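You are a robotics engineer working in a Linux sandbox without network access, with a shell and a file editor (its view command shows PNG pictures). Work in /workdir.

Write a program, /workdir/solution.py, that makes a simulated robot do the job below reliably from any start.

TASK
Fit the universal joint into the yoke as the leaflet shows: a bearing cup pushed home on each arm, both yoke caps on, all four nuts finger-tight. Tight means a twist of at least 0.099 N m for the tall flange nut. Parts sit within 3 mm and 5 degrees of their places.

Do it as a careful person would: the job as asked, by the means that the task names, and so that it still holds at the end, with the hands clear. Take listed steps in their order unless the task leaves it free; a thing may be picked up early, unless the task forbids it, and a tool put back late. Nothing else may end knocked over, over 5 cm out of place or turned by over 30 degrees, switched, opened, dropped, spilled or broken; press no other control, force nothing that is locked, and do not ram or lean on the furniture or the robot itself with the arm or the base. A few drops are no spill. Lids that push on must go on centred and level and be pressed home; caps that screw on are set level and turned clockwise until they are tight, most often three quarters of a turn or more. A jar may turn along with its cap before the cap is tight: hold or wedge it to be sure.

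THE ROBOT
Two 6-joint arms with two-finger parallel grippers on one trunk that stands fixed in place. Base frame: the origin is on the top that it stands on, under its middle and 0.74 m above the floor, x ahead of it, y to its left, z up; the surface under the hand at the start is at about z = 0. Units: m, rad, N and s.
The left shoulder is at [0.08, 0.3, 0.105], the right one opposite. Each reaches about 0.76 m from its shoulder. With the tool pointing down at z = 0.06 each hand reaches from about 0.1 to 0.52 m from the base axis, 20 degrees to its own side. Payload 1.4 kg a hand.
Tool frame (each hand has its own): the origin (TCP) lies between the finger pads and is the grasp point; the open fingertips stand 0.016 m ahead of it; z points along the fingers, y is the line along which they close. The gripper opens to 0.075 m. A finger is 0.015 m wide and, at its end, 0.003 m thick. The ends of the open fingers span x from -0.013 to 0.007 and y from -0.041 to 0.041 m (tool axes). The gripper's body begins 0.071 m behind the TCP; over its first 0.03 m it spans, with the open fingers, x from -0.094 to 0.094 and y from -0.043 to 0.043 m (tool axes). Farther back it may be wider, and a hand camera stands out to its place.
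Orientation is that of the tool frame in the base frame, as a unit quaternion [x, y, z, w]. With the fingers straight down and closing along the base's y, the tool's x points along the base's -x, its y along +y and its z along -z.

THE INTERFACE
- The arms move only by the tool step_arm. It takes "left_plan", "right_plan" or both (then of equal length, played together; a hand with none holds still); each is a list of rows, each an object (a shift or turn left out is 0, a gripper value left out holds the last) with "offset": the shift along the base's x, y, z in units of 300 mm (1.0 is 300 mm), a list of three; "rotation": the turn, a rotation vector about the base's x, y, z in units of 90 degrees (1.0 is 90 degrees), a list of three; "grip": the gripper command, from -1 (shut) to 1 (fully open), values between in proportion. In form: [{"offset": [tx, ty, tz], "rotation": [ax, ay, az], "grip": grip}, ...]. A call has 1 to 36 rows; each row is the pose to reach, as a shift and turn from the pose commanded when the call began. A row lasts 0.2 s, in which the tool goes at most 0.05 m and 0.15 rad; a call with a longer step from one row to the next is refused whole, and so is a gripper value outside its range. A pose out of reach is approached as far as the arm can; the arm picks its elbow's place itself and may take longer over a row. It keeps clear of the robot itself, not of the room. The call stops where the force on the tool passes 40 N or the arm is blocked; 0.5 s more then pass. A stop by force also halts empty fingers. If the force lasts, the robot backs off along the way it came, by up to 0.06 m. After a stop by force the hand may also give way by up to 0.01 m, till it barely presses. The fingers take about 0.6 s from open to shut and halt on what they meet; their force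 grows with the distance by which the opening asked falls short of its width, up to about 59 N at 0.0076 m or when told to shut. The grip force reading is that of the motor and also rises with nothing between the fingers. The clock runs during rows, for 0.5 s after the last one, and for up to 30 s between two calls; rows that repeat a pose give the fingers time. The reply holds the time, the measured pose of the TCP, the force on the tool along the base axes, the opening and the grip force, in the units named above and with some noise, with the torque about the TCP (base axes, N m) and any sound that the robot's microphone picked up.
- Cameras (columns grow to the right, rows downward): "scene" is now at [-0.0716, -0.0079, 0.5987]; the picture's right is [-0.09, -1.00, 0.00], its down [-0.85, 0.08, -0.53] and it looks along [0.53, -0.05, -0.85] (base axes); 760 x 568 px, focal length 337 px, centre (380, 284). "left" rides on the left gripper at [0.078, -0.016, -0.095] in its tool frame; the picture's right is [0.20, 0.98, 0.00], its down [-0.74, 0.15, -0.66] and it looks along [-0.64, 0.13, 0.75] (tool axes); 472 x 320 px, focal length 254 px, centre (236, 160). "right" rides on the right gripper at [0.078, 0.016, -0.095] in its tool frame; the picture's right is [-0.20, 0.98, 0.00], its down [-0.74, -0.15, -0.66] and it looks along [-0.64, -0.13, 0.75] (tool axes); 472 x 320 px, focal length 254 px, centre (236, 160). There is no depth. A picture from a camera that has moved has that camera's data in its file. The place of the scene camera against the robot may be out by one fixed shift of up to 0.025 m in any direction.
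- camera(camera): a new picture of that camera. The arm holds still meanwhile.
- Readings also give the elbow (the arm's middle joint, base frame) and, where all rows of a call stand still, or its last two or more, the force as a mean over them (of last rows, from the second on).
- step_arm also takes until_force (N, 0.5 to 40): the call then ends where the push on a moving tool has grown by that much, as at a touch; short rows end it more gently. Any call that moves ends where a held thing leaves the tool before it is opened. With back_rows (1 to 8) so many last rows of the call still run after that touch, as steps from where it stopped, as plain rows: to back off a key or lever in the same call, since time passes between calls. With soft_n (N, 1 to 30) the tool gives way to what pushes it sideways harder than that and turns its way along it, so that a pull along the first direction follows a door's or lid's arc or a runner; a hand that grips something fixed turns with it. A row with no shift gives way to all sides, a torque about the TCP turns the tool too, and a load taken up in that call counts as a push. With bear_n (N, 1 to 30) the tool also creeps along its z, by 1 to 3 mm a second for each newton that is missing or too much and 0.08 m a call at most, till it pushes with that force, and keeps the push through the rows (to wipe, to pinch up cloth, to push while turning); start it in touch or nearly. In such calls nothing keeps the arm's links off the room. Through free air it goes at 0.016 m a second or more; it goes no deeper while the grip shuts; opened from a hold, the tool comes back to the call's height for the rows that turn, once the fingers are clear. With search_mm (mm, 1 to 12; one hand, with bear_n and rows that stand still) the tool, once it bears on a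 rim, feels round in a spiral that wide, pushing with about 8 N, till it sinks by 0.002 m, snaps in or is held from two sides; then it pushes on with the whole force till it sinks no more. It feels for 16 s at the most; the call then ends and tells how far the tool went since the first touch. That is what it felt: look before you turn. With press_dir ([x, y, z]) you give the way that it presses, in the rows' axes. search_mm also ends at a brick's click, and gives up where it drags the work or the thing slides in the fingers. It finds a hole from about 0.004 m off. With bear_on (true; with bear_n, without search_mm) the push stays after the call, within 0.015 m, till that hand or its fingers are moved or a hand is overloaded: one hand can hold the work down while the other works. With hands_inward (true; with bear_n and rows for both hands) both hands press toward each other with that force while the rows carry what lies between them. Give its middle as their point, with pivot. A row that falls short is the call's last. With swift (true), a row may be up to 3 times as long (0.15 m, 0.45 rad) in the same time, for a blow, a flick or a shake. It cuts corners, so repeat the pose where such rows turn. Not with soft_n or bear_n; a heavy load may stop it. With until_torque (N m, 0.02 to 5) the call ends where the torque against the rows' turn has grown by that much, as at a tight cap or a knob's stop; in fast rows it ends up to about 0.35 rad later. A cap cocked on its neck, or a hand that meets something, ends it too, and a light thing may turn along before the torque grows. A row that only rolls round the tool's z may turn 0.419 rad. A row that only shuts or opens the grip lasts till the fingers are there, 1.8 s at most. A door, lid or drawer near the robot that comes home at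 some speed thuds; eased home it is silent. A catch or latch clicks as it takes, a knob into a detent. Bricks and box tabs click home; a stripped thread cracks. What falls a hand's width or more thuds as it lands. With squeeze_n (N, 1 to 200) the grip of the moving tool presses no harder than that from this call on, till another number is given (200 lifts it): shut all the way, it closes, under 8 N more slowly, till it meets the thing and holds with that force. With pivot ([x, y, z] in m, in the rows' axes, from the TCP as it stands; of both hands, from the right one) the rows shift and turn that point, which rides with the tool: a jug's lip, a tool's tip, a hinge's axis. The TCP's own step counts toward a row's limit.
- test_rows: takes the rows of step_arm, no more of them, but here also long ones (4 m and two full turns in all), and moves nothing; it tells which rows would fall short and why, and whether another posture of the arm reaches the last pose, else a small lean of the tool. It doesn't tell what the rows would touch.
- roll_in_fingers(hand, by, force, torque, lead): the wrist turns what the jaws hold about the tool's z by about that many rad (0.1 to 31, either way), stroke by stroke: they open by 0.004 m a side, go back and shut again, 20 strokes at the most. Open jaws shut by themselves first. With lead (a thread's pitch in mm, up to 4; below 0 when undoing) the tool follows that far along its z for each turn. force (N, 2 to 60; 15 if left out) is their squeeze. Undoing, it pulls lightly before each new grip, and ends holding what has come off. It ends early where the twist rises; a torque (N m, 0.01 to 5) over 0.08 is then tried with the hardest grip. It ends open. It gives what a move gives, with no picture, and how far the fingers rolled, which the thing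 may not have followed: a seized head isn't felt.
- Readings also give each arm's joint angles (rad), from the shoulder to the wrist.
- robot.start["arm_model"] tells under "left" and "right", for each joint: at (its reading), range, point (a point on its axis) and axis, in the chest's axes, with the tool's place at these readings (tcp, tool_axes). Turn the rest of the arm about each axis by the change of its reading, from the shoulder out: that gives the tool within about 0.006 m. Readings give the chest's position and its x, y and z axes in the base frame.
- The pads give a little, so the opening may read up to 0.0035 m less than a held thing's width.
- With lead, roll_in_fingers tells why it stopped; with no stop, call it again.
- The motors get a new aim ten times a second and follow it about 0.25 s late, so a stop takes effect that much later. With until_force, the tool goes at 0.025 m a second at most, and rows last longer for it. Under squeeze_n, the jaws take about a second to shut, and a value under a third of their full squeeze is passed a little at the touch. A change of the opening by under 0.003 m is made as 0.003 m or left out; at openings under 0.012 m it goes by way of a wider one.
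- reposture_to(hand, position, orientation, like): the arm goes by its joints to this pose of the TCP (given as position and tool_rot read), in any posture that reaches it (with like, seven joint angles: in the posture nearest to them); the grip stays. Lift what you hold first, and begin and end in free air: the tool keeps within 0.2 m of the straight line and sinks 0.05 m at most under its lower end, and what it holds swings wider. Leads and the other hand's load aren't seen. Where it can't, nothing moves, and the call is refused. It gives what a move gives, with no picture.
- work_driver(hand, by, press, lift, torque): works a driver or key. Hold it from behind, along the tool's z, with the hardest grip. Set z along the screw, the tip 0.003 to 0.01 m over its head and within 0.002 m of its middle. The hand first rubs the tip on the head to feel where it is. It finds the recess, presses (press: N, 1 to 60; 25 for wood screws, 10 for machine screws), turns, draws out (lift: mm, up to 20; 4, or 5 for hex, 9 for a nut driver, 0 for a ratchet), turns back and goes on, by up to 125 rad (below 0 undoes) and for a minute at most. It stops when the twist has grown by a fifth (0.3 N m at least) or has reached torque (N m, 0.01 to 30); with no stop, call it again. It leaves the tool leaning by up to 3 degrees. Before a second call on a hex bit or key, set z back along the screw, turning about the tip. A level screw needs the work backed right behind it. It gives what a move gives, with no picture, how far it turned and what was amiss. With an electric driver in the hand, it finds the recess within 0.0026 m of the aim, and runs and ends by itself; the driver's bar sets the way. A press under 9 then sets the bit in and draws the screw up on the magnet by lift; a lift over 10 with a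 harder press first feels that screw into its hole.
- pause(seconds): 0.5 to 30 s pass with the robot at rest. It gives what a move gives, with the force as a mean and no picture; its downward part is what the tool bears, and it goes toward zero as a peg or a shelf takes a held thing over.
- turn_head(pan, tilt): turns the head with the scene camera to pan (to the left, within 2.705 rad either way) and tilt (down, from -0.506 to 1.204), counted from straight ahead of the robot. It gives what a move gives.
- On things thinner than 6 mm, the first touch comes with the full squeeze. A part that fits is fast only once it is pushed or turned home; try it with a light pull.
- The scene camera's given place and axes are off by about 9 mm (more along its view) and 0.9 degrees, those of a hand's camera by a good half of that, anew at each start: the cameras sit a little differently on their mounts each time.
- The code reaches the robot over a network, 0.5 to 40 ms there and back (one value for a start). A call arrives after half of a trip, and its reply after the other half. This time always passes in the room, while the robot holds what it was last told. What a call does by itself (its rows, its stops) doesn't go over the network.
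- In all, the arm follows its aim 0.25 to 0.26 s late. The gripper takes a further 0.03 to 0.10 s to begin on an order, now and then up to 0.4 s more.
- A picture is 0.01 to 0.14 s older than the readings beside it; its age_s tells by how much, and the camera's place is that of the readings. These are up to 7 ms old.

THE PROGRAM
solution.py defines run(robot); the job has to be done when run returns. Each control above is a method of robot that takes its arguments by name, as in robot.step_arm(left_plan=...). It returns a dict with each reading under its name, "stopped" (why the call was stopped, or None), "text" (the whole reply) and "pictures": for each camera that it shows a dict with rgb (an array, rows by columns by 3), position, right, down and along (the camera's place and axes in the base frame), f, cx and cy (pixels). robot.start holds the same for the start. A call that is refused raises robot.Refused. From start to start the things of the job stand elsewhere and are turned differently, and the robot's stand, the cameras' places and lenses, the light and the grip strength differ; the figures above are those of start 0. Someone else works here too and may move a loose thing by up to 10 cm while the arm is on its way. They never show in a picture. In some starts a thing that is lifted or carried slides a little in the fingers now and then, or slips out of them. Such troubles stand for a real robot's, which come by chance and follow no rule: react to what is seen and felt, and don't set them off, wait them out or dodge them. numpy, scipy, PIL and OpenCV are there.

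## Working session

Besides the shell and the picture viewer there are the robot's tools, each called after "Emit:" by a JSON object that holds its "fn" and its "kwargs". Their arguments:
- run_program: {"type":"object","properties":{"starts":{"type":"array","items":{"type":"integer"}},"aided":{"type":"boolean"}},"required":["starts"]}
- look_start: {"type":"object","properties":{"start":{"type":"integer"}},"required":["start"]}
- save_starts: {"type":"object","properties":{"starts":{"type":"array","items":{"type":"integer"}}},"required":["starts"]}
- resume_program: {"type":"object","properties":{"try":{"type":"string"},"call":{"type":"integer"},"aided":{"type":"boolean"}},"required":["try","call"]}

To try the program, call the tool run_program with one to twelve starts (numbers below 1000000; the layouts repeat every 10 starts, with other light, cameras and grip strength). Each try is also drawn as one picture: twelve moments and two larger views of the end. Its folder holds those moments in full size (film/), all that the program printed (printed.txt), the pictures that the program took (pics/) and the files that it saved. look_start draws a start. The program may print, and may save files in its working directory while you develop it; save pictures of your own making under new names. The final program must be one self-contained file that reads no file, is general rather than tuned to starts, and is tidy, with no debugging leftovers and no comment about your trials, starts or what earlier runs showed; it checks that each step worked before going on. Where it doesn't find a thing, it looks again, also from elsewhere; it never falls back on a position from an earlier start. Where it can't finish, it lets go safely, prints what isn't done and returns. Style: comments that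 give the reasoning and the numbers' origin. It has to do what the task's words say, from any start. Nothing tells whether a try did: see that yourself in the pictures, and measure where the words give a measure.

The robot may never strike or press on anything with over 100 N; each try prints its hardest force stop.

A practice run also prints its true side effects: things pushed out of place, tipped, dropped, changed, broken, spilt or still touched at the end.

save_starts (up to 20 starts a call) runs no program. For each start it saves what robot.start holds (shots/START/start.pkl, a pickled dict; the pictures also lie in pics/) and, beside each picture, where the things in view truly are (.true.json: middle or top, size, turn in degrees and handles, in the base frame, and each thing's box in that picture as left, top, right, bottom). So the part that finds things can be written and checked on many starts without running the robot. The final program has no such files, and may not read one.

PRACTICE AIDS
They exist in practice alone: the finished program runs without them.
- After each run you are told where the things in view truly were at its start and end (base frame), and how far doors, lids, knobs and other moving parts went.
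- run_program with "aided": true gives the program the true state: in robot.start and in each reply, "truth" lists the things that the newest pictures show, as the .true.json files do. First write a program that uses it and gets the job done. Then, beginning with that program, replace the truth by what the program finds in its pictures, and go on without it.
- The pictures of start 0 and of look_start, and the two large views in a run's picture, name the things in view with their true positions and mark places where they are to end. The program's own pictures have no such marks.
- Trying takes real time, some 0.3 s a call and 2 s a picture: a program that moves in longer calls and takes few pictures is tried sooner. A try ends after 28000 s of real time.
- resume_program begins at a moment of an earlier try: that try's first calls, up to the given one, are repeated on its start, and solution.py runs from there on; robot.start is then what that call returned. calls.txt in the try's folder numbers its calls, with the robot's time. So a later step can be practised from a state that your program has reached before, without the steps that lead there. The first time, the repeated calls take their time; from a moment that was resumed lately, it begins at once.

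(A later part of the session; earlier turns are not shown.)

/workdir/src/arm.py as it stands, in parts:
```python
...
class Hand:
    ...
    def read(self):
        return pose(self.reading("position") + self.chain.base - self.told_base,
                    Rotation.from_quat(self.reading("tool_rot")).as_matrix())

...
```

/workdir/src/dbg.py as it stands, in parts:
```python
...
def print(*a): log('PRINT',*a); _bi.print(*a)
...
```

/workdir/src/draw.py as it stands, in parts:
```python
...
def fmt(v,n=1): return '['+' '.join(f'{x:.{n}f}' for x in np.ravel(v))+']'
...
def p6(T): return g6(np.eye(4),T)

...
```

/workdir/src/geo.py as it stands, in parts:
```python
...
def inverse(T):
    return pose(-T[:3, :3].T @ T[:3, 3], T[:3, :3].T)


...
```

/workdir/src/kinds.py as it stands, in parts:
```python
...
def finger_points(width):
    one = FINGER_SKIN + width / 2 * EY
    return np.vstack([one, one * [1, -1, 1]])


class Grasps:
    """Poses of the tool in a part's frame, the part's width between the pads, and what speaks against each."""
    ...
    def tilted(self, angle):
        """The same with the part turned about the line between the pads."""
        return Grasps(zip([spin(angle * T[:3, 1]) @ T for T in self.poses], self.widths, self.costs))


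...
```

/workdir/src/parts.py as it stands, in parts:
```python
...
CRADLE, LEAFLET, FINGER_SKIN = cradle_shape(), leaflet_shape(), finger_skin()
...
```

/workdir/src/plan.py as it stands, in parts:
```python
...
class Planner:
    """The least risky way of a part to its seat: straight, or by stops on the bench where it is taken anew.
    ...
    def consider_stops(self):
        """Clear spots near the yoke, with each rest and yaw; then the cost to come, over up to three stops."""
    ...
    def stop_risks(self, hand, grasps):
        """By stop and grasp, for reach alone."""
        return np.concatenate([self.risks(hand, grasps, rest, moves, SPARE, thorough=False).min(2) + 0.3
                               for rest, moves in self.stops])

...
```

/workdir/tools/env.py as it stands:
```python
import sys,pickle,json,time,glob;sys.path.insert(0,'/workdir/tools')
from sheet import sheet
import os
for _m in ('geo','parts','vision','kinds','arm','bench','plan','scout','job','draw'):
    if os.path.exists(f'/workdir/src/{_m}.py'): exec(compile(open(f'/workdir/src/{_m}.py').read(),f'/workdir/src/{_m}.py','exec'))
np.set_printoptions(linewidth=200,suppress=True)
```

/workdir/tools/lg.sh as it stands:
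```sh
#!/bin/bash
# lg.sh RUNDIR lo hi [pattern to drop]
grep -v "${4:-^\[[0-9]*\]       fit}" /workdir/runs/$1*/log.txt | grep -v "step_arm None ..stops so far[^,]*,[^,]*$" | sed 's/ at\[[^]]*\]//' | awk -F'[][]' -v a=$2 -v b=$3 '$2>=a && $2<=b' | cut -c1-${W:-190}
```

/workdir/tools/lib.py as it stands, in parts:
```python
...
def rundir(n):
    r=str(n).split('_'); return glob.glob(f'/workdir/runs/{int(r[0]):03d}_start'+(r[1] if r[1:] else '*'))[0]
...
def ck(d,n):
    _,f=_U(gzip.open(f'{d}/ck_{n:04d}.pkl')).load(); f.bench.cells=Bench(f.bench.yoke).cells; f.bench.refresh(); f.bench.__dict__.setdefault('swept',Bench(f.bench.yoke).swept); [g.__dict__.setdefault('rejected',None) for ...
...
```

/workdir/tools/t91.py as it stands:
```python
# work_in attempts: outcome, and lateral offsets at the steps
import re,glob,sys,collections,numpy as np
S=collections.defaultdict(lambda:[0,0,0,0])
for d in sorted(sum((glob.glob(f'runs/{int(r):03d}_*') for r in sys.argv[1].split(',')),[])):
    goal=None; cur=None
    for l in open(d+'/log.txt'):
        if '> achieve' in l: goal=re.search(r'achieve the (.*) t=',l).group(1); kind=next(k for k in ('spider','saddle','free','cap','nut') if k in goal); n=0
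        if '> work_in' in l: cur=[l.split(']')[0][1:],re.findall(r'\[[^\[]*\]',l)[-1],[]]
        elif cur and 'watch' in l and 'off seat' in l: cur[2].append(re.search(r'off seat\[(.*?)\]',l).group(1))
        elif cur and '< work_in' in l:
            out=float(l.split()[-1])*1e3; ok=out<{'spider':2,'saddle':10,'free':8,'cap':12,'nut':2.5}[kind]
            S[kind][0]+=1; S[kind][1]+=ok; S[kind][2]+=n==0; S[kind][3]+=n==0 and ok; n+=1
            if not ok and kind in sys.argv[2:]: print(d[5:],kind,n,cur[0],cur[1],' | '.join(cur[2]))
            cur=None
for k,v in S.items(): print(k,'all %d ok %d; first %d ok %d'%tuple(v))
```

Emit:
{"fn": "run_program", "kwargs": {"starts": [60,61,62,63,64,65,66,67,68,69,73,70], "aided": true}}

```text
start 60: the program ran to its end; ended at 1745 s after 942 calls; force stops 0; side effects: uj nut2 is still touched; picture: runs/048_start60/film.png
truly, at the start (base frame, m): new joint spider middle [0.285, 0.007, 0.012], turned 167.0 degrees; bearing cup middle [0.314, -0.264, 0.022], turned -36.0 degrees; bearing cup middle [0.36, -0.296, 0.022], turned -36.0 degrees; bearing cup middle [0.405, -0.329, 0.022], turned -36.0 degrees; bearing cup middle [0.45, -0.362, 0.022], turned -36.0 degrees; yoke cap middle [0.217, 0.09, 0.01], turned -96.0 degrees; yoke cap middle [0.175, 0.16, 0.01], turned 166.0 degrees; tall flange nut middle [0.385, -0.044, 0.007], turned 90.0 degrees; tall flange nut middle [0.409, -0.232, 0.007], turned 94.0 degrees; tall flange nut middle [0.159, -0.143, 0.007], turned 134.0 degrees; tall flange nut middle [0.328, -0.377, 0.015], turned 149.0 degrees; joint parts board middle [0.364, -0.339, 0.008], turned -36.0 degrees; scrap tray middle [0.555, -0.449, 0.015], turned -45.0 degrees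; universal joint leaflet middle [0.463, 0.071, 0.133], turned -46.0 degrees; new float middle [0.619, -0.569, 0.01], turned -45.0 degrees
truly, at the end (base frame, m): yoke cap middle [0.25, -0.143, 0.076], turned -135.0 degrees; tall flange nut middle [0.266, -0.127, 0.092], turned 86.0 degrees; tall flange nut middle [0.07, -0.065, 0.041], turned 146.0 degrees; joint parts board middle [0.363, -0.338, 0.008], turned -36.0 degrees; scrap tray middle [0.555, -0.449, 0.015], turned -45.0 degrees; new float middle [0.619, -0.569, 0.01], turned -45.0 degrees; brown float middle [0.682, -0.506, 0.01], turned -45.0 degrees; universal joint leaflet middle [0.463, 0.071, 0.133], turned -46.0 degrees
Working on the cup of the first saddle: the cup did not come down as it should.
Working on the cup of the first saddle: the cup has slipped out of the fingers.
Working on the first nut: there is no way to take the nut.
Working on the third nut: the nut is no longer where it was.
Working on the fourth nut: there is no way to put the nut anywhere.
Working on the fourth nut: there is no way to put the nut anywhere.
Working on the fourth nut: there is no way to put the nut anywhere.
Working on the fourth nut: there is no way to put the nut anywhere.
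Working on the fourth nut: there is no way to put the nut anywhere.
Working on the fourth nut: there is no way to put the nut anywhere.
Working on the fourth nut: there is no way to put the nut anywhere.
Working on the fourth nut: there is no way to put the nut anywhere.
Working on the fourth nut: there is no way to put the nut anywhere.
Working on the fourth nut: there is no way to put the nut anywhere.
Working on the fourth nut: there is no way to put the nut anywhere.
Working on the fourth nut: there is no way to put the nut anywhere.
Working on the fourth nut: there is no way to put the nut anywhere.
Working on the fourth nut: there is no way to put the nut anywhere.
Working on the fourth nut: there is no way to put the nut anywhere.
Working on the fourth nut: there is no way to put the nut anywhere.
Stopped: the fourth nut takes too many steps.
Clearing up: there is no way to put the nut anywhere.
Clearing up: there is no way to put the nut anywhere.
Clearing up: there is no way to put the nut anywhere.
Clearing up: there is no way to put the nut anywhere.
Clearing up: there is no way to put the nut anywhere.
Clearing up: there is no way to put the nut anywhere.
Not done: the fourth nut.

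start 61: the program ran to its end; ended at 2184 s after 1160 calls; force stops 0; side effects: none; picture: runs/048_start61/film.png
truly, at the start (base frame, m): new joint spider middle [0.214, 0.04, 0.012], turned 157.0 degrees; bearing cup middle [0.359, -0.176, 0.022], turned -50.0 degrees; bearing cup middle [0.395, -0.219, 0.022], turned -50.0 degrees; bearing cup middle [0.431, -0.262, 0.022], turned -50.0 degrees; bearing cup middle [0.467, -0.305, 0.022], turned -50.0 degrees; yoke cap middle [0.116, 0.001, 0.01], turned -12.0 degrees; yoke cap middle [0.106, -0.17, 0.01], turned -39.0 degrees; tall flange nut middle [0.183, -0.212, 0.007], turned 79.0 degrees; tall flange nut middle [0.305, -0.409, 0.007], turned -99.0 degrees; tall flange nut middle [0.592, -0.27, 0.007], turned -17.0 degrees; joint parts board middle [0.388, -0.261, 0.008], turned -50.0 degrees; scrap tray middle [0.555, -0.449, 0.015], turned -45.0 degrees; universal joint leaflet middle [0.493, 0.064, 0.133], turned -58.0 degrees; new float middle [0.619, -0.569, 0.01], turned -45.0 degrees
truly, at the end (base frame, m): new joint spider middle [0.227, -0.12, 0.066], turned 135.0 degrees; bearing cup middle [0.204, -0.144, 0.066], turned -45.0 degrees; bearing cup middle [0.25, -0.097, 0.066], turned 135.0 degrees; bearing cup middle [0.204, -0.097, 0.066], turned -135.0 degrees; yoke cap middle [0.249, -0.144, 0.076], turned 44.0 degrees; yoke cap middle [0.203, -0.097, 0.076], turned -134.0 degrees; tall flange nut middle [0.187, -0.113, 0.092], turned -153.0 degrees; tall flange nut middle [0.266, -0.127, 0.092], turned -93.0 degrees; tall flange nut middle [0.233, -0.16, 0.092], turned -32.0 degrees; tall flange nut middle [0.219, -0.081, 0.092], turned 136.0 degrees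; scrap tray middle [0.555, -0.449, 0.015], turned -45.0 degrees; joint parts board middle [0.389, -0.262, 0.008], turned -50.0 degrees; universal joint leaflet middle [0.493, 0.064, 0.133], turned -58.0 degrees; new float middle [0.619, -0.569, 0.01], turned -45.0 degrees; brown float middle [0.682, -0.506, 0.01], turned -45.0 degrees
Working on the cup of the second saddle: the cup has slipped out of the fingers.
Working on the first cap: stopped in row 10 (right hand): the held thing left the tool; the commanded pose is now the measured one.
Working on the first cap: the cap has slipped out of the fingers.
Working on the second cap: out of reach.
Working on the second cap: the cap has slipped out of the fingers.
Working on the second nut: the hand met something.
The joint is fitted and the nuts are tight.

start 62: the program ran to its end; ended at 1959 s after 1030 calls; force stops 0; side effects: none; picture: runs/048_start62/film.png
truly, at the start (base frame, m): new joint spider middle [0.154, 0.006, 0.012], turned -22.0 degrees; bearing cup middle [0.225, -0.27, 0.022], turned -94.0 degrees; bearing cup middle [0.221, -0.326, 0.022], turned -94.0 degrees; bearing cup middle [0.217, -0.382, 0.022], turned -94.0 degrees; yoke cap middle [0.359, 0.048, 0.01], turned 4.0 degrees; yoke cap middle [0.148, 0.163, 0.01], turned -8.0 degrees; tall flange nut middle [0.327, -0.086, 0.017], turned 103.0 degrees; tall flange nut middle [0.28, -0.38, 0.007], turned 33.0 degrees; tall flange nut middle [0.363, -0.105, 0.007], turned -75.0 degrees; tall flange nut middle [0.259, -0.197, 0.007], turned -156.0 degrees; joint parts board middle [0.187, -0.352, 0.008], turned -94.0 degrees; universal joint leaflet middle [0.571, -0.068, 0.133], turned -98.0 degrees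; scrap tray middle [0.275, -0.56, 0.015], turned -90.0 degrees; brown float middle [0.325, -0.69, 0.01], turned -90.0 degrees; new float middle [0.235, -0.69, 0.01], turned -90.0 degrees
truly, at the end (base frame, m): new joint spider middle [0.276, -0.096, 0.066], turned 0.0 degrees; bearing cup middle [0.275, -0.063, 0.066], turned -180.0 degrees; bearing cup middle [0.275, -0.129, 0.066], turned 0.0 degrees; bearing cup middle [0.308, -0.096, 0.066], turned 90.0 degrees; bearing cup middle [0.243, -0.096, 0.066], turned -90.0 degrees; yoke cap middle [0.275, -0.127, 0.076], turned 0.0 degrees; yoke cap middle [0.275, -0.062, 0.076], turned 0.0 degrees; tall flange nut middle [0.298, -0.062, 0.092], turned 101.0 degrees; tall flange nut middle [0.252, -0.128, 0.092], turned 42.0 degrees; tall flange nut middle [0.298, -0.128, 0.092], turned -168.0 degrees; tall flange nut middle [0.252, -0.062, 0.092], turned -136.0 degrees; scrap tray middle [0.275, -0.56, 0.015], turned -90.0 degrees; joint parts board middle [0.187, -0.352, 0.008], turned -94.0 degrees; brown float middle [0.325, -0.69, 0.01], turned -90.0 degrees; new float middle [0.235, -0.69, 0.01], turned -90.0 degrees; universal joint leaflet middle [0.571, -0.068, 0.133], turned -98.0 degrees
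The joint is fitted and the nuts are tight.

start 63: the program ran to its end; ended at 1660 s after 918 calls; force stops 0; side effects: none; picture: runs/048_start63/film.png
truly, at the start (base frame, m): new joint spider middle [0.191, -0.35, 0.012], turned 131.0 degrees; bearing cup middle [0.369, -0.311, 0.022], turned -46.0 degrees; bearing cup middle [0.408, -0.351, 0.022], turned -46.0 degrees; bearing cup middle [0.447, -0.391, 0.022], turned -46.0 degrees; bearing cup middle [0.486, -0.431, 0.022], turned -46.0 degrees; yoke cap middle [0.312, -0.079, 0.01], turned -154.0 degrees; yoke cap middle [0.034, 0.156, 0.01], turned -102.0 degrees; tall flange nut middle [0.216, -0.048, 0.007], turned -128.0 degrees; tall flange nut middle [0.397, -0.172, 0.007], turned 83.0 degrees; tall flange nut middle [0.546, -0.309, 0.007], turned -164.0 degrees; joint parts board middle [0.405, -0.394, 0.008], turned -46.0 degrees; scrap tray middle [0.555, -0.52, 0.015], turned -45.0 degrees; universal joint leaflet middle [0.484, 0.036, 0.133], turned -39.0 degrees; brown float middle [0.682, -0.576, 0.01], turned -45.0 degrees; new float middle [0.619, -0.64, 0.01], turned -45.0 degrees
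truly, at the end (base frame, m): new joint spider middle [0.227, -0.191, 0.066], turned 135.0 degrees; bearing cup middle [0.204, -0.168, 0.066], turned -135.0 degrees; bearing cup middle [0.25, -0.168, 0.066], turned 135.0 degrees; bearing cup middle [0.25, -0.215, 0.066], turned 45.0 degrees; bearing cup middle [0.204, -0.214, 0.066], turned -45.0 degrees; yoke cap middle [0.25, -0.214, 0.076], turned -135.0 degrees; yoke cap middle [0.202, -0.168, 0.076], turned -136.0 degrees; tall flange nut middle [0.219, -0.151, 0.092], turned 26.0 degrees; tall flange nut middle [0.187, -0.184, 0.092], turned 149.0 degrees; tall flange nut middle [0.266, -0.198, 0.092], turned 88.0 degrees; tall flange nut middle [0.233, -0.231, 0.092], turned -152.0 degrees; joint parts board middle [0.405, -0.394, 0.008], turned -46.0 degrees; scrap tray middle [0.555, -0.52, 0.015], turned -45.0 degrees; new float middle [0.619, -0.64, 0.01], turned -45.0 degrees; brown float middle [0.682, -0.576, 0.01], turned -45.0 degrees; universal joint leaflet middle [0.484, 0.036, 0.133], turned -39.0 degrees
Working on the cup of the second saddle: the fingers did not close on the cup as they should.
Working on the cup of the first free arm: the cup does not lie as it seemed to.
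The joint is fitted and the nuts are tight.

start 64: the program ran to its end; ended at 1980 s after 1019 calls; force stops 0; side effects: none; picture: runs/048_start64/film.png
truly, at the start (base frame, m): new joint spider middle [0.175, 0.176, 0.012], turned -137.0 degrees; bearing cup middle [0.263, -0.201, 0.022], turned -90.0 degrees; bearing cup middle [0.263, -0.257, 0.022], turned -90.0 degrees; bearing cup middle [0.263, -0.313, 0.022], turned -90.0 degrees; bearing cup middle [0.262, -0.369, 0.022], turned -90.0 degrees; yoke cap middle [0.222, 0.08, 0.01], turned 173.0 degrees; yoke cap middle [0.413, 0.262, 0.01], turned -24.0 degrees; tall flange nut middle [0.365, -0.203, 0.007], turned 70.0 degrees; tall flange nut middle [0.389, -0.002, 0.007], turned 126.0 degrees; tall flange nut middle [0.161, -0.052, 0.007], turned 172.0 degrees; joint parts board middle [0.231, -0.285, 0.008], turned -90.0 degrees; universal joint leaflet middle [0.535, -0.06, 0.133], turned -90.0 degrees; scrap tray middle [0.275, -0.51, 0.015], turned -90.0 degrees; brown float middle [0.325, -0.64, 0.01], turned -90.0 degrees; new float middle [0.235, -0.64, 0.01], turned -90.0 degrees
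truly, at the end (base frame, m): new joint spider middle [0.275, -0.046, 0.066], turned -180.0 degrees; bearing cup middle [0.308, -0.046, 0.066], turned 90.0 degrees; bearing cup middle [0.275, -0.013, 0.066], turned -180.0 degrees; bearing cup middle [0.275, -0.078, 0.066], turned 0.0 degrees; bearing cup middle [0.243, -0.046, 0.066], turned -90.0 degrees; yoke cap middle [0.276, -0.078, 0.076], turned -180.0 degrees; yoke cap middle [0.275, -0.012, 0.076], turned 0.0 degrees; tall flange nut middle [0.298, -0.012, 0.092], turned -138.0 degrees; tall flange nut middle [0.252, -0.078, 0.092], turned 41.0 degrees; tall flange nut middle [0.252, -0.012, 0.092], turned 104.0 degrees; tall flange nut middle [0.298, -0.078, 0.092], turned 101.0 degrees; joint parts board middle [0.231, -0.284, 0.008], turned -90.0 degrees; scrap tray middle [0.275, -0.51, 0.015], turned -90.0 degrees; universal joint leaflet middle [0.535, -0.06, 0.133], turned -90.0 degrees; new float middle [0.235, -0.64, 0.01], turned -90.0 degrees
The joint is fitted and the nuts are tight.

start 65: the program ran to its end; ended at 1766 s after 970 calls; force stops 0; side effects: none; picture: runs/048_start65/film.png
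truly, at the start (base frame, m): new joint spider middle [0.314, 0.206, 0.012], turned -77.0 degrees; bearing cup middle [0.296, -0.2, 0.022], turned -83.0 degrees; bearing cup middle [0.302, -0.255, 0.022], turned -83.0 degrees; bearing cup middle [0.309, -0.311, 0.022], turned -83.0 degrees; bearing cup middle [0.315, -0.367, 0.022], turned -83.0 degrees; yoke cap middle [0.165, 0.318, 0.01], turned 175.0 degrees; yoke cap middle [0.436, -0.045, 0.01], turned -133.0 degrees; tall flange nut middle [0.262, -0.219, 0.015], turned -145.0 degrees; tall flange nut middle [0.16, -0.241, 0.007], turned 174.0 degrees; tall flange nut middle [0.175, -0.097, 0.007], turned 58.0 degrees; tall flange nut middle [0.372, -0.138, 0.007], turned 176.0 degrees; joint parts board middle [0.274, -0.287, 0.008], turned -83.0 degrees; scrap tray middle [0.275, -0.51, 0.015], turned -90.0 degrees; universal joint leaflet middle [0.614, 0.04, 0.133], turned -94.0 degrees; brown float middle [0.325, -0.64, 0.01], turned -90.0 degrees; new float middle [0.235, -0.64, 0.01], turned -90.0 degrees
truly, at the end (base frame, m): new joint spider middle [0.275, -0.046, 0.066], turned -90.0 degrees; bearing cup middle [0.275, -0.079, 0.066], turned 0.0 degrees; bearing cup middle [0.275, -0.013, 0.066], turned -180.0 degrees; bearing cup middle [0.308, -0.046, 0.066], turned 90.0 degrees; bearing cup middle [0.243, -0.046, 0.066], turned -90.0 degrees; yoke cap middle [0.275, -0.012, 0.076], turned 0.0 degrees; yoke cap middle [0.275, -0.077, 0.076], turned -180.0 degrees; tall flange nut middle [0.252, -0.078, 0.092], turned -138.0 degrees; tall flange nut middle [0.298, -0.012, 0.092], turned -19.0 degrees; tall flange nut middle [0.298, -0.078, 0.092], turned -16.0 degrees; tall flange nut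 middle [0.252, -0.012, 0.092], turned 163.0 degrees; joint parts board middle [0.274, -0.287, 0.008], turned -83.0 degrees; scrap tray middle [0.275, -0.51, 0.015], turned -90.0 degrees; brown float middle [0.325, -0.64, 0.01], turned -90.0 degrees; new float middle [0.235, -0.64, 0.01], turned -90.0 degrees; universal joint leaflet middle [0.614, 0.04, 0.133], turned -94.0 degrees
The joint is fitted and the nuts are tight.

start 66: the program ran to its end; ended at 1666 s after 940 calls; force stops 0; side effects: none; picture: runs/048_start66/film.png
truly, at the start (base frame, m): new joint spider middle [0.347, -0.018, 0.012], turned 107.0 degrees; bearing cup middle [0.297, -0.362, 0.022], turned -88.0 degrees; bearing cup middle [0.299, -0.418, 0.022], turned -88.0 degrees; bearing cup middle [0.3, -0.474, 0.022], turned -88.0 degrees; bearing cup middle [0.302, -0.53, 0.022], turned -88.0 degrees; yoke cap middle [0.107, -0.103, 0.01], turned -131.0 degrees; yoke cap middle [0.072, 0.119, 0.01], turned -108.0 degrees; tall flange nut middle [-0.037, -0.474, 0.007], turned -43.0 degrees; tall flange nut middle [0.315, -0.289, 0.007], turned -118.0 degrees; tall flange nut middle [0.355, -0.232, 0.007], turned -160.0 degrees; tall flange nut middle [0.263, -0.353, 0.015], turned 134.0 degrees; scrap tray middle [0.225, -0.66, 0.015], turned -90.0 degrees; joint parts board middle [0.267, -0.447, 0.008], turned -88.0 degrees; new float middle [0.185, -0.79, 0.01], turned -90.0 degrees; brown float middle [0.275, -0.79, 0.01], turned -90.0 degrees
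truly, at the end (base frame, m): new joint spider middle [0.225, -0.196, 0.066], turned 90.0 degrees; bearing cup middle [0.193, -0.196, 0.066], turned -90.0 degrees; bearing cup middle [0.258, -0.196, 0.066], turned 90.0 degrees; bearing cup middle [0.225, -0.163, 0.066], turned -180.0 degrees; yoke cap middle [0.225, -0.227, 0.076], turned 180.0 degrees; yoke cap middle [0.225, -0.162, 0.076], turned -180.0 degrees; tall flange nut middle [0.248, -0.162, 0.092], turned 43.0 degrees; tall flange nut middle [0.202, -0.162, 0.092], turned -136.0 degrees; tall flange nut middle [0.248, -0.228, 0.092], turned -138.0 degrees; tall flange nut middle [0.202, -0.228, 0.092], turned 162.0 degrees; scrap tray middle [0.225, -0.66, 0.015], turned -90.0 degrees; joint parts board middle [0.267, -0.447, 0.008], turned -88.0 degrees; new float middle [0.185, -0.79, 0.01], turned -90.0 degrees; brown float middle [0.275, -0.79, 0.01], turned -90.0 degrees; universal joint leaflet middle [0.563, -0.139, 0.133], turned -90.0 degrees
The joint is fitted and the nuts are tight.

start 67: the program ran to its end; ended at 1740 s after 1034 calls; force stops 0; side effects: none; picture: runs/048_start67/film.png
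truly, at the start (base frame, m): new joint spider middle [0.194, 0.236, 0.012], turned -70.0 degrees; bearing cup middle [0.224, -0.232, 0.022], turned -95.0 degrees; bearing cup middle [0.219, -0.288, 0.022], turned -95.0 degrees; bearing cup middle [0.215, -0.344, 0.022], turned -95.0 degrees; yoke cap middle [0.34, 0.368, 0.01], turned 77.0 degrees; yoke cap middle [0.427, 0.235, 0.01], turned -127.0 degrees; tall flange nut middle [0.303, -0.163, 0.007], turned -79.0 degrees; tall flange nut middle [0.096, 0.001, 0.007], turned -111.0 degrees; tall flange nut middle [0.281, -0.237, 0.007], turned 125.0 degrees; tall flange nut middle [0.158, -0.233, 0.015], turned 87.0 degrees; universal joint leaflet middle [0.58, -0.128, 0.133], turned -99.0 degrees; joint parts board middle [0.185, -0.314, 0.008], turned -95.0 degrees; scrap tray middle [0.275, -0.51, 0.015], turned -90.0 degrees; brown float middle [0.325, -0.64, 0.01], turned -90.0 degrees; new float middle [0.235, -0.64, 0.01], turned -90.0 degrees
truly, at the end (base frame, m): new joint spider middle [0.275, -0.046, 0.066], turned 180.0 degrees; bearing cup middle [0.308, -0.046, 0.066], turned 90.0 degrees; bearing cup middle [0.275, -0.013, 0.066], turned 180.0 degrees; bearing cup middle [0.275, -0.078, 0.066], turned 0.0 degrees; bearing cup middle [0.243, -0.045, 0.066], turned -90.0 degrees; yoke cap middle [0.275, -0.012, 0.076], turned 0.0 degrees; yoke cap middle [0.275, -0.078, 0.076], turned -180.0 degrees; tall flange nut middle [0.252, -0.012, 0.092], turned -142.0 degrees; tall flange nut middle [0.298, -0.012, 0.092], turned 162.0 degrees; tall flange nut middle [0.252, -0.078, 0.092], turned 102.0 degrees; tall flange nut middle [0.298, -0.078, 0.092], turned -138.0 degrees; scrap tray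 middle [0.275, -0.51, 0.015], turned -90.0 degrees; joint parts board middle [0.185, -0.313, 0.008], turned -95.0 degrees; universal joint leaflet middle [0.58, -0.128, 0.133], turned -99.0 degrees; brown float middle [0.325, -0.64, 0.01], turned -90.0 degrees; new float middle [0.235, -0.64, 0.01], turned -90.0 degrees
Working on the first nut: the first nut jams before it is down.
The joint is fitted and the nuts are tight.

start 68: the program ran to its end; ended at 1729 s after 975 calls; force stops 0; side effects: none; picture: runs/048_start68/film.png
truly, at the start (base frame, m): new joint spider middle [0.407, -0.025, 0.012], turned 99.0 degrees; bearing cup middle [0.316, -0.234, 0.022], turned -90.0 degrees; bearing cup middle [0.315, -0.29, 0.022], turned -90.0 degrees; bearing cup middle [0.315, -0.346, 0.022], turned -90.0 degrees; bearing cup middle [0.314, -0.402, 0.022], turned -90.0 degrees; yoke cap middle [0.418, 0.123, 0.01], turned -116.0 degrees; yoke cap middle [0.398, 0.244, 0.01], turned 141.0 degrees; tall flange nut middle [0.129, -0.229, 0.007], turned 18.0 degrees; tall flange nut middle [0.114, -0.043, 0.007], turned 134.0 degrees; tall flange nut middle [0.411, -0.178, 0.007], turned 34.0 degrees; tall flange nut middle [0.183, -0.073, 0.007], turned -54.0 degrees; joint parts board middle [0.283, -0.319, 0.008], turned -90.0 degrees; scrap tray middle [0.275, -0.51, 0.015], turned -90.0 degrees; universal joint leaflet middle [0.618, -0.109, 0.133], turned -97.0 degrees; brown float middle [0.325, -0.64, 0.01], turned -90.0 degrees; new float middle [0.235, -0.64, 0.01], turned -90.0 degrees
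truly, at the end (base frame, m): new joint spider middle [0.276, -0.046, 0.066], turned 180.0 degrees; bearing cup middle [0.275, -0.013, 0.066], turned 180.0 degrees; bearing cup middle [0.275, -0.079, 0.066], turned 0.0 degrees; bearing cup middle [0.308, -0.045, 0.066], turned 90.0 degrees; bearing cup middle [0.243, -0.046, 0.066], turned -90.0 degrees; yoke cap middle [0.276, -0.078, 0.076], turned 180.0 degrees; yoke cap middle [0.276, -0.012, 0.076], turned -179.0 degrees; tall flange nut middle [0.298, -0.012, 0.092], turned 102.0 degrees; tall flange nut middle [0.252, -0.012, 0.092], turned 43.0 degrees; tall flange nut middle [0.252, -0.078, 0.092], turned 42.0 degrees; tall flange nut middle [0.298, -0.078, 0.092], turned -135.0 degrees; joint parts board middle [0.283, -0.318, 0.008], turned -90.0 degrees; scrap tray middle [0.275, -0.51, 0.015], turned -90.0 degrees; brown float middle [0.325, -0.64, 0.01], turned -90.0 degrees; universal joint leaflet middle [0.618, -0.109, 0.133], turned -97.0 degrees; new float middle [0.235, -0.64, 0.01], turned -90.0 degrees
The joint is fitted and the nuts are tight.

start 69: the program ran to its end; ended at 1627 s after 942 calls; force stops 0; side effects: none; picture: runs/048_start69/film.png
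truly, at the start (base frame, m): new joint spider middle [0.357, -0.038, 0.012], turned 80.0 degrees; bearing cup middle [0.305, -0.289, 0.022], turned -86.0 degrees; bearing cup middle [0.309, -0.345, 0.022], turned -86.0 degrees; bearing cup middle [0.314, -0.401, 0.022], turned -86.0 degrees; yoke cap middle [0.409, 0.051, 0.01], turned 40.0 degrees; yoke cap middle [0.182, 0.176, 0.01], turned 135.0 degrees; tall flange nut middle [0.199, -0.201, 0.007], turned -51.0 degrees; tall flange nut middle [0.132, -0.164, 0.007], turned 67.0 degrees; tall flange nut middle [0.352, -0.221, 0.007], turned -88.0 degrees; joint parts board middle [0.28, -0.376, 0.008], turned -86.0 degrees; universal joint leaflet middle [0.589, -0.161, 0.133], turned -83.0 degrees; scrap tray middle [0.275, -0.61, 0.015], turned -90.0 degrees
truly, at the end (base frame, m): new joint spider middle [0.275, -0.146, 0.066], turned 90.0 degrees; bearing cup middle [0.275, -0.179, 0.066], turned 0.0 degrees; bearing cup middle [0.275, -0.113, 0.066], turned -180.0 degrees; bearing cup middle [0.308, -0.145, 0.066], turned 90.0 degrees; bearing cup middle [0.243, -0.146, 0.066], turned -90.0 degrees; yoke cap middle [0.275, -0.177, 0.076], turned 0.0 degrees; yoke cap middle [0.275, -0.113, 0.076], turned 0.0 degrees; tall flange nut middle [0.252, -0.178, 0.092], turned -141.0 degrees; tall flange nut middle [0.298, -0.112, 0.092], turned -95.0 degrees; tall flange nut middle [0.298, -0.178, 0.092], turned 43.0 degrees; tall flange nut middle [0.252, -0.112, 0.092], turned -77.0 degrees; joint parts board middle [0.279, -0.374, 0.008], turned -86.0 degrees; scrap tray middle [0.275, -0.61, 0.015], turned -90.0 degrees; brown float middle [0.325, -0.74, 0.01], turned -90.0 degrees; new float middle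 [0.235, -0.74, 0.01], turned -90.0 degrees; universal joint leaflet middle [0.589, -0.161, 0.133], turned -83.0 degrees
The joint is fitted and the nuts are tight.

start 73: the program ran to its end; ended at 1715 s after 957 calls; force stops 0; side effects: none; picture: runs/048_start73/film.png
truly, at the start (base frame, m): new joint spider middle [0.191, -0.35, 0.012], turned 131.0 degrees; bearing cup middle [0.369, -0.311, 0.022], turned -46.0 degrees; bearing cup middle [0.408, -0.351, 0.022], turned -46.0 degrees; bearing cup middle [0.447, -0.391, 0.022], turned -46.0 degrees; bearing cup middle [0.486, -0.431, 0.022], turned -46.0 degrees; yoke cap middle [0.312, -0.079, 0.01], turned -154.0 degrees; yoke cap middle [0.034, 0.156, 0.01], turned -102.0 degrees; tall flange nut middle [0.308, -0.444, 0.007], turned -7.0 degrees; tall flange nut middle [0.216, -0.048, 0.007], turned -128.0 degrees; tall flange nut middle [0.397, -0.172, 0.007], turned 83.0 degrees; tall flange nut middle [0.546, -0.309, 0.007], turned -164.0 degrees; joint parts board middle [0.405, -0.394, 0.008], turned -46.0 degrees; scrap tray middle [0.555, -0.52, 0.015], turned -45.0 degrees; universal joint leaflet middle [0.484, 0.036, 0.133], turned -39.0 degrees; brown float middle [0.682, -0.576, 0.01], turned -45.0 degrees; new float middle [0.619, -0.64, 0.01], turned -45.0 degrees
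truly, at the end (base frame, m): new joint spider middle [0.227, -0.19, 0.066], turned -135.0 degrees; bearing cup middle [0.25, -0.167, 0.066], turned 135.0 degrees; bearing cup middle [0.204, -0.213, 0.066], turned -45.0 degrees; bearing cup middle [0.249, -0.214, 0.066], turned 45.0 degrees; bearing cup middle [0.203, -0.167, 0.066], turned -135.0 degrees; yoke cap middle [0.25, -0.214, 0.076], turned -135.0 degrees; yoke cap middle [0.203, -0.167, 0.076], turned 45.0 degrees; tall flange nut middle [0.187, -0.184, 0.092], turned 27.0 degrees; tall flange nut middle [0.266, -0.198, 0.092], turned 147.0 degrees; tall flange nut middle [0.233, -0.231, 0.092], turned 88.0 degrees; tall flange nut middle [0.219, -0.151, 0.092], turned -154.0 degrees; joint parts board middle [0.405, -0.393, 0.008], turned -46.0 degrees; scrap tray middle [0.555, -0.52, 0.015], turned -45.0 degrees; new float middle [0.619, -0.64, 0.01], turned -45.0 degrees; universal joint leaflet middle [0.484, 0.036, 0.133], turned -39.0 degrees; brown float middle [0.682, -0.576, 0.01], turned -45.0 degrees
Working on the cup of the second free arm: there is no way to take the cup.
The joint is fitted and the nuts are tight.

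start 70: the program ran to its end; ended at 1757 s after 946 calls; force stops 0; side effects: none; picture: runs/048_start70/film.png
truly, at the start (base frame, m): new joint spider middle [0.285, 0.007, 0.012], turned 167.0 degrees; bearing cup middle [0.314, -0.264, 0.022], turned -36.0 degrees; bearing cup middle [0.36, -0.296, 0.022], turned -36.0 degrees; bearing cup middle [0.405, -0.329, 0.022], turned -36.0 degrees; bearing cup middle [0.45, -0.362, 0.022], turned -36.0 degrees; yoke cap middle [0.217, 0.09, 0.01], turned -96.0 degrees; yoke cap middle [0.175, 0.16, 0.01], turned 166.0 degrees; tall flange nut middle [0.385, -0.044, 0.007], turned 90.0 degrees; tall flange nut middle [0.409, -0.232, 0.007], turned 94.0 degrees; tall flange nut middle [0.159, -0.143, 0.007], turned 134.0 degrees; tall flange nut middle [0.328, -0.377, 0.015], turned 149.0 degrees; joint parts board middle [0.364, -0.339, 0.008], turned -36.0 degrees; scrap tray middle [0.555, -0.449, 0.015], turned -45.0 degrees; universal joint leaflet middle [0.463, 0.071, 0.133], turned -46.0 degrees; new float middle [0.619, -0.569, 0.01], turned -45.0 degrees
truly, at the end (base frame, m): new joint spider middle [0.227, -0.12, 0.066], turned 45.0 degrees; bearing cup middle [0.25, -0.144, 0.066], turned 45.0 degrees; bearing cup middle [0.25, -0.097, 0.066], turned 135.0 degrees; bearing cup middle [0.204, -0.143, 0.066], turned -45.0 degrees; bearing cup middle [0.204, -0.098, 0.066], turned -135.0 degrees; yoke cap middle [0.25, -0.144, 0.076], turned -135.0 degrees; yoke cap middle [0.203, -0.097, 0.076], turned 45.0 degrees; tall flange nut middle [0.266, -0.127, 0.092], turned 29.0 degrees; tall flange nut middle [0.187, -0.113, 0.092], turned -152.0 degrees; tall flange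 nut middle [0.219, -0.081, 0.092], turned -81.0 degrees; tall flange nut middle [0.233, -0.16, 0.092], turned 86.0 degrees; joint parts board middle [0.364, -0.339, 0.008], turned -36.0 degrees; scrap tray middle [0.555, -0.449, 0.015], turned -45.0 degrees; new float middle [0.619, -0.569, 0.01], turned -45.0 degrees; brown float middle [0.682, -0.506, 0.01], turned -45.0 degrees; universal joint leaflet middle [0.463, 0.071, 0.133], turned -46.0 degrees
Working on the first nut: there is no way to take the nut.
Working on the third nut: the nut is no longer where it was.
Working on the third nut: the nut is no longer where it was.
The joint is fitted and the nuts are tight.
```

```bash
cd /workdir; python3 tools/t91.py 48 cap nut spider saddle free | cut -c1-200; n=$(grep -m1 "no way to put" runs/048_start60/log.txt | sed 's/\].*//;s/\[//'); echo $n; W=200 tools/lg.sh 048_start60 $((n-45)) $((n+1)) | grep -v "> visit\|< inspect\|> park\|locate m" | cut -c1-210 | tail -50
```

```text
048_start60 nut 1 619 [0.0 0.0 0.7] -1.2 0.0 5.0 | 0.8 -1.1 5.1 | 0.8 -1.4 4.1
048_start61 saddle 1 117 [0.0 0.0 0.7] -17.7 -3.0 -0.9 | -17.6 -0.8 -0.6 | -17.5 0.2 -0.6
048_start64 saddle 1 197 [0.0 0.0 0.7] -17.7 2.8 2.3 | -14.1 0.2 3.8 | -13.6 -0.3 3.2 | -13.6 -0.4 2.7
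048_start66 nut 1 686 [0.0 0.0 0.7] -0.3 0.2 5.8 | -0.3 0.2 6.0 | -0.4 0.2 5.9
048_start67 cap 1 414 [0.0 0.0 0.7] -0.4 0.4 29.9 | 2.0 0.2 26.3 | 1.7 0.0 26.9 | 1.6 0.3 26.0
048_start67 cap 2 434 [-0.7 0.0 0.7] -0.4 0.5 31.2 | -1.2 0.4 31.2 | -0.5 0.4 31.2
048_start67 nut 1 777 [0.0 0.0 0.7] 0.4 0.7 5.5 | 0.4 0.6 5.5 | 0.3 0.6 5.6
048_start68 saddle 1 146 [0.0 0.0 0.7] -17.7 2.3 -1.1 | -17.6 0.3 -2.6 | -16.9 -0.3 -2.0
spider all 12 ok 12; first 12 ok 12
saddle all 27 ok 24; first 24 ok 21
free all 24 ok 24; first 24 ok 24
cap all 26 ok 24; first 24 ok 23
nut all 50 ok 47; first 47 ok 44
921
[884]    open_to 0 ->  (0.0s) w=13.3 g=25.6 F=[-0.3, 0.3, -0.3] M=[-0.04, -0.05, 0.0]
[885]     step_arm stopped in row 27 (right hand): the torque grew by the amount asked; the commanded pose is now the measured one ['stopped in row 27 (right hand): the torque grew by the amount asked
[885]    turn stopped in row 27 (right hand): the torque grew by the amount asked; the commanded pose is now the measured one by 168 w=12.2 g=28.6 F=[-2.5, -0.6, -0.1] M=[0.06, 0.02, -0.05]
[886]    open_to 0.0220 ->  (0.0s) w=22.2 g=0.1 F=[0.5, 0.2, -0.1] M=[-0.03, 0.02, -0.02]
[890]    glide ->  (0.0s) miss[-1.0 -0.4 0.5 -0.3 0.3 0.3] w=22.2 g=0.0 F=[0.8, 0.9, 1.3] M=[0.02, 0.09, 0.0]
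[891]    open_to 0 ->  (0.0s) w=13.3 g=25.4 F=[-0.2, 1.0, -0.2] M=[-0.05, -0.01, -0.02]
[892]     step_arm stopped in row 5 (right hand): the torque grew by the amount asked; the commanded pose is now the measured one ['stopped in row 5 (right hand): the torque grew by the amount asked; 
[892]    turn stopped in row 5 (right hand): the torque grew by the amount asked; the commanded pose is now the measured one by 18 w=12.2 g=28.2 F=[2.0, 2.4, 2.2] M=[0.0, 0.01, -0.09]
[893]    open_to 0.0220 ->  (0.0s) w=22.2 g=0.1 F=[-0.1, 0.1, 0.6] M=[0.0, -0.03, -0.06]
[897]    glide ->  (0.0s) miss[0.0 -0.0 0.8 -0.1 0.1 0.3] w=22.2 g=0.0 F=[-0.4, -0.1, 1.5] M=[0.01, 0.08, 0.02]
[898]    open_to 0 ->  (0.0s) w=12.2 g=27.0 F=[1.2, 1.8, 3.0] M=[0.01, 0.09, 0.02]
[899]     step_arm stopped in row 3 (right hand): the torque grew by the amount asked; the commanded pose is now the measured one ['stopped in row 3 (right hand): the torque grew by the amount asked; 
[899]    turn stopped in row 3 (right hand): the torque grew by the amount asked; the commanded pose is now the measured one by 3 w=12.2 g=27.0 F=[2.6, 1.8, 2.3] M=[-0.03, -0.06, -0.01]
[900]    open_to 0.0220 ->  (0.0s) w=22.2 g=0.1 F=[0.1, 0.0, -0.1] M=[0.0, -0.01, 0.01]
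[903] > achieve the fourth nut t=1678.7 real=3691
[903] > pick t=1678.7 real=3691
[903] > inspect [172.0 -56.0 8.0] nut 0.0000 t=1678.7 real=3691
[904]    open_to 0.0750 ->  (0.0s) w=74.4 g=0.0 F=[1.0, 1.7, 1.4] M=[-0.03, 0.01, 0.01]
[905]    travel ->  (0.2s) right miss[-0.8 0.2 1.4 0.2 0.3 0.3] q=[75 7 111 62 -0 -65] w=74.4 g=0.1 F=[0.9, 0.1, 1.5] M=[-0.04, 0.05, -0.01]
[906]    identify  [172.0 -56.0 8.0] nut 0.0000 ->  (0.9s) 
[906]    identify  [181.2 30.3 11.3] ->  (0.6s) 
[906] > inspect [92.0 -168.0 8.0] nut 0.0040 t=1684.6 real=3704
[907]    travel ->  (0.2s) right miss[1.1 0.9 -1.0 0.1 -0.2 -0.5] q=[80 -1 124 70 15 43] w=74.4 g=0.1 F=[0.0, 0.9, 1.6] M=[0.02, -0.03, -0.02]
[908]    identify  [92.0 -168.0 8.0] nut 0.0040 ->  (1.0s) 
[908]    identify  [62.7 -72.6 11.3] -> nut[63.5 -70.6 8.1 78.9 -44.6 -11.4] truth [0 -3 -1] y145.0 t90 (1.3s) 
[908]    find nut [219.8 -130.1 0.0] -> nut[63.5 -70.6 8.1 78.9 -44.6 -11.4] truth [0 -3 -1] y145.0 t90 (8.7s) 
[908]    pick nut[63.5 -70.6 8.1 78.9 -44.6 -11.4] truth [0 -3 -1] y145.0 t90 -> Choice(6.7 left w=0.013000000000000001 short=None grasp[6.3 10.9 5.0 90.7 52.4 -90.7])
[909]    travel ->  (0.2s) right miss[-0.8 -1.9 0.7 -0.4 0.3 -0.0] q=[-22 26 61 82 -1 -3] w=74.4 g=0.2 F=[-5.2, 1.7, -4.0] M=[-0.04, 0.01, -0.03]
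[910]    open_to 0.0270 ->  (0.0s) w=26.6 g=0.0 F=[0.5, -0.8, -0.1] M=[-0.03, 0.01, -0.04]
[911]    travel ->  (0.2s) left miss[-1.1 0.4 0.9 0.1 0.1 0.2] q=[-91 36 73 76 6 36] w=26.6 g=0.1 F=[0.2, 7.3, -1.1] M=[0.0, 0.03, 0.06]
[912] > confirm  nut[63.5 -70.6 8.1 78.9 -44.6 -11.4] truth [0 -3 -1] y145.0 t90 t=1712.4 real=3736
[912]    identify  [63.5 -70.6 8.1] ->  (1.5s) 
[912]    relocate -> [62.2 -70.3 10.1 79.4 -43.7 -10.3] (0.1s) truth [2 -3 -3] y145.0 t90
[913]    glide ->  (0.0s) miss[0.1 -0.8 0.4 -0.1 -0.1 -0.6] w=26.6 g=0.0 F=[0.7, 0.0, 1.6] M=[0.03, 0.02, -0.02]
[914]    relocate -> [62.9 -69.7 11.0 79.7 -43.0 -9.5] (0.2s) truth [1 -3 -4] y145.0 t90
[915]    glide ->  (0.0s) miss[1.8 0.6 -0.2 -0.0 0.2 -0.3] w=26.6 g=0.1 F=[-0.1, 0.7, 0.1] M=[0.01, 0.01, -0.05]
[916]    relocate -> [63.6 -70.2 10.5 79.1 -44.5 -11.0] (0.2s) truth [0 -3 -3] y145.0 t90
[917]    glide ->  (0.0s) miss[-0.7 -0.3 -0.4 -0.1 -0.1 0.6] w=26.6 g=0.0 F=[-0.2, 5.4, 0.4] M=[0.01, -0.01, 0.02]
[918]    relocate -> [62.3 -69.9 10.7 79.0 -44.8 -11.3] (0.2s) truth [2 -3 -4] y145.0 t90
[919]    open_to 0 ->  (0.0s) w=12.2 g=27.3 F=[0.0, -0.2, -0.5] M=[0.02, 0.0, 0.04]
[920]    glide ->  (0.0s) miss[0.5 -0.8 -1.6 -0.1 0.1 -0.1] w=12.2 g=26.9 F=[0.3, 1.3, -1.4] M=[-0.02, -0.03, 0.02]
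[920] > put t=1721.9 real=3750
[921]    watch ->  (0.1s) UNTIED held[-0.5 -0.0 0.7 -0.0 0.7 0.0] off seat[-117.9 -95.1 -55.7] truth [2 -4 -2] y146.0 t90
[921]    put -> Choice(inf left w=None short=0.0  place[0.0 0.0 0.0 0.0 0.0 0.0]) (0.4s) 
[921] PRINT Working on the fourth nut: there is no way to put the nut anywhere.
[921] > put t=1721.9 real=3751
[922]    watch ->  (0.2s) UNTIED held[-0.6 -0.0 0.9 -0.0 0.9 0.1] off seat[-117.9 -95.3 -56.0] truth [2 -3 -2] y146.0 t90
[922]    put -> Choice(inf left w=None short=0.0  place[0.0 0.0 0.0 0.0 0.0 0.0]) (0.6s) 
[922] PRINT Working on the fourth nut: there is no way to put the nut anywhere.
[922] > put t=1721.9 real=3754
```

```bash
cd /workdir && cat > v/t90.py <<'E'
exec(open('/workdir/tools/lib.py').read())
d=rundir('48_60')
f=ck(d,921); h=f.busy; g=f.goal
P=Planner(f.room,g,f.seat); P.consider_stops()
print(len(P.stops), [len(m) for _,m in P.stops], fmt(P.stops[0][1][::2,:2,3].ravel()*1e3,0))
grasp=inverse(f.held.place); print(p6(grasp))
held=Grasps([(grasp,0.013,0.0)])
hopes=np.array([P.stop_risks(h,held.tilted(t))[:,0]+4*abs(t) for t in g.kind.tilts]); print(np.isfinite(hopes).sum(1), hopes.min(1))
for G in (grasp, inverse(f.taken)):
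  for rest,_ in g.kind.rests:
    holds=rest@g.kind.symmetries@G
    lowest = np.min(holds[..., 2, :] @ np.c_[finger_points(0), np.ones(2 * len(FINGER_SKIN))].T, axis=-1)
    print(fmt(holds[:,2,2],2),fmt(holds[:,2,1],2),fmt(lowest*1e3,1))
m=cv2.imread(sorted(glob.glob(d+'/m*.png'))[-1]); cv2.imwrite('v/a.png',m)
E
python3 v/t90.py
```

```text
3 [72, 72, 432] [268 -40 316 -88 124 -184 316 -184 172 -232 124 -40 316 -40 220 8 124 -232 76 -136 364 -136 268 8 76 -88 364 -88 364 -184 172 -280 124 8 76 -40 364 -232 124 -280 220 56 412 -136 268 56 28 -88 412 -184 172 -328 412 -232 124 -328 220 104 76 56 172 104 220 -376 460 -184 172 -376 124 104 -20 -232]
[6.1 10.4 4.5 90.0 52.0 -91.3]
[ 0  0  0 72  0] [      inf       inf       inf 2.2969832       inf]
[0.01 0.01 0.01 0.01 0.01 0.01] [-0.00 -0.00 -0.00 -0.00 -0.00 -0.00] [3.3 3.3 3.3 3.3 3.3 3.3]
[-0.01 -0.01 -0.01 -0.01 -0.01 -0.01] [0.00 0.00 0.00 0.00 0.00 0.00] [-59.3 -59.3 -59.3 -59.3 -59.3 -59.3]
[-0.87 -0.87 -0.00 0.86 0.86 -0.00] [-0.50 0.50 1.00 0.50 -0.50 -1.00] [2.1 2.1 -18.1 -59.8 -59.9 -18.2]
[0.00 0.00 0.00 0.00 0.00 0.00] [0.00 0.00 0.00 0.00 0.00 0.00] [4.5 4.5 4.5 4.5 4.5 4.5]
[-0.00 -0.00 -0.00 -0.00 -0.00 -0.00] [-0.00 0.00 0.00 0.00 -0.00 -0.00] [-60.5 -60.5 -60.5 -60.5 -60.5 -60.5]
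[-0.86 -0.86 -0.00 0.86 0.86 -0.00] [-0.50 0.50 1.00 0.50 -0.50 -1.00] [1.4 1.4 -18.2 -58.6 -58.6 -18.2]
```

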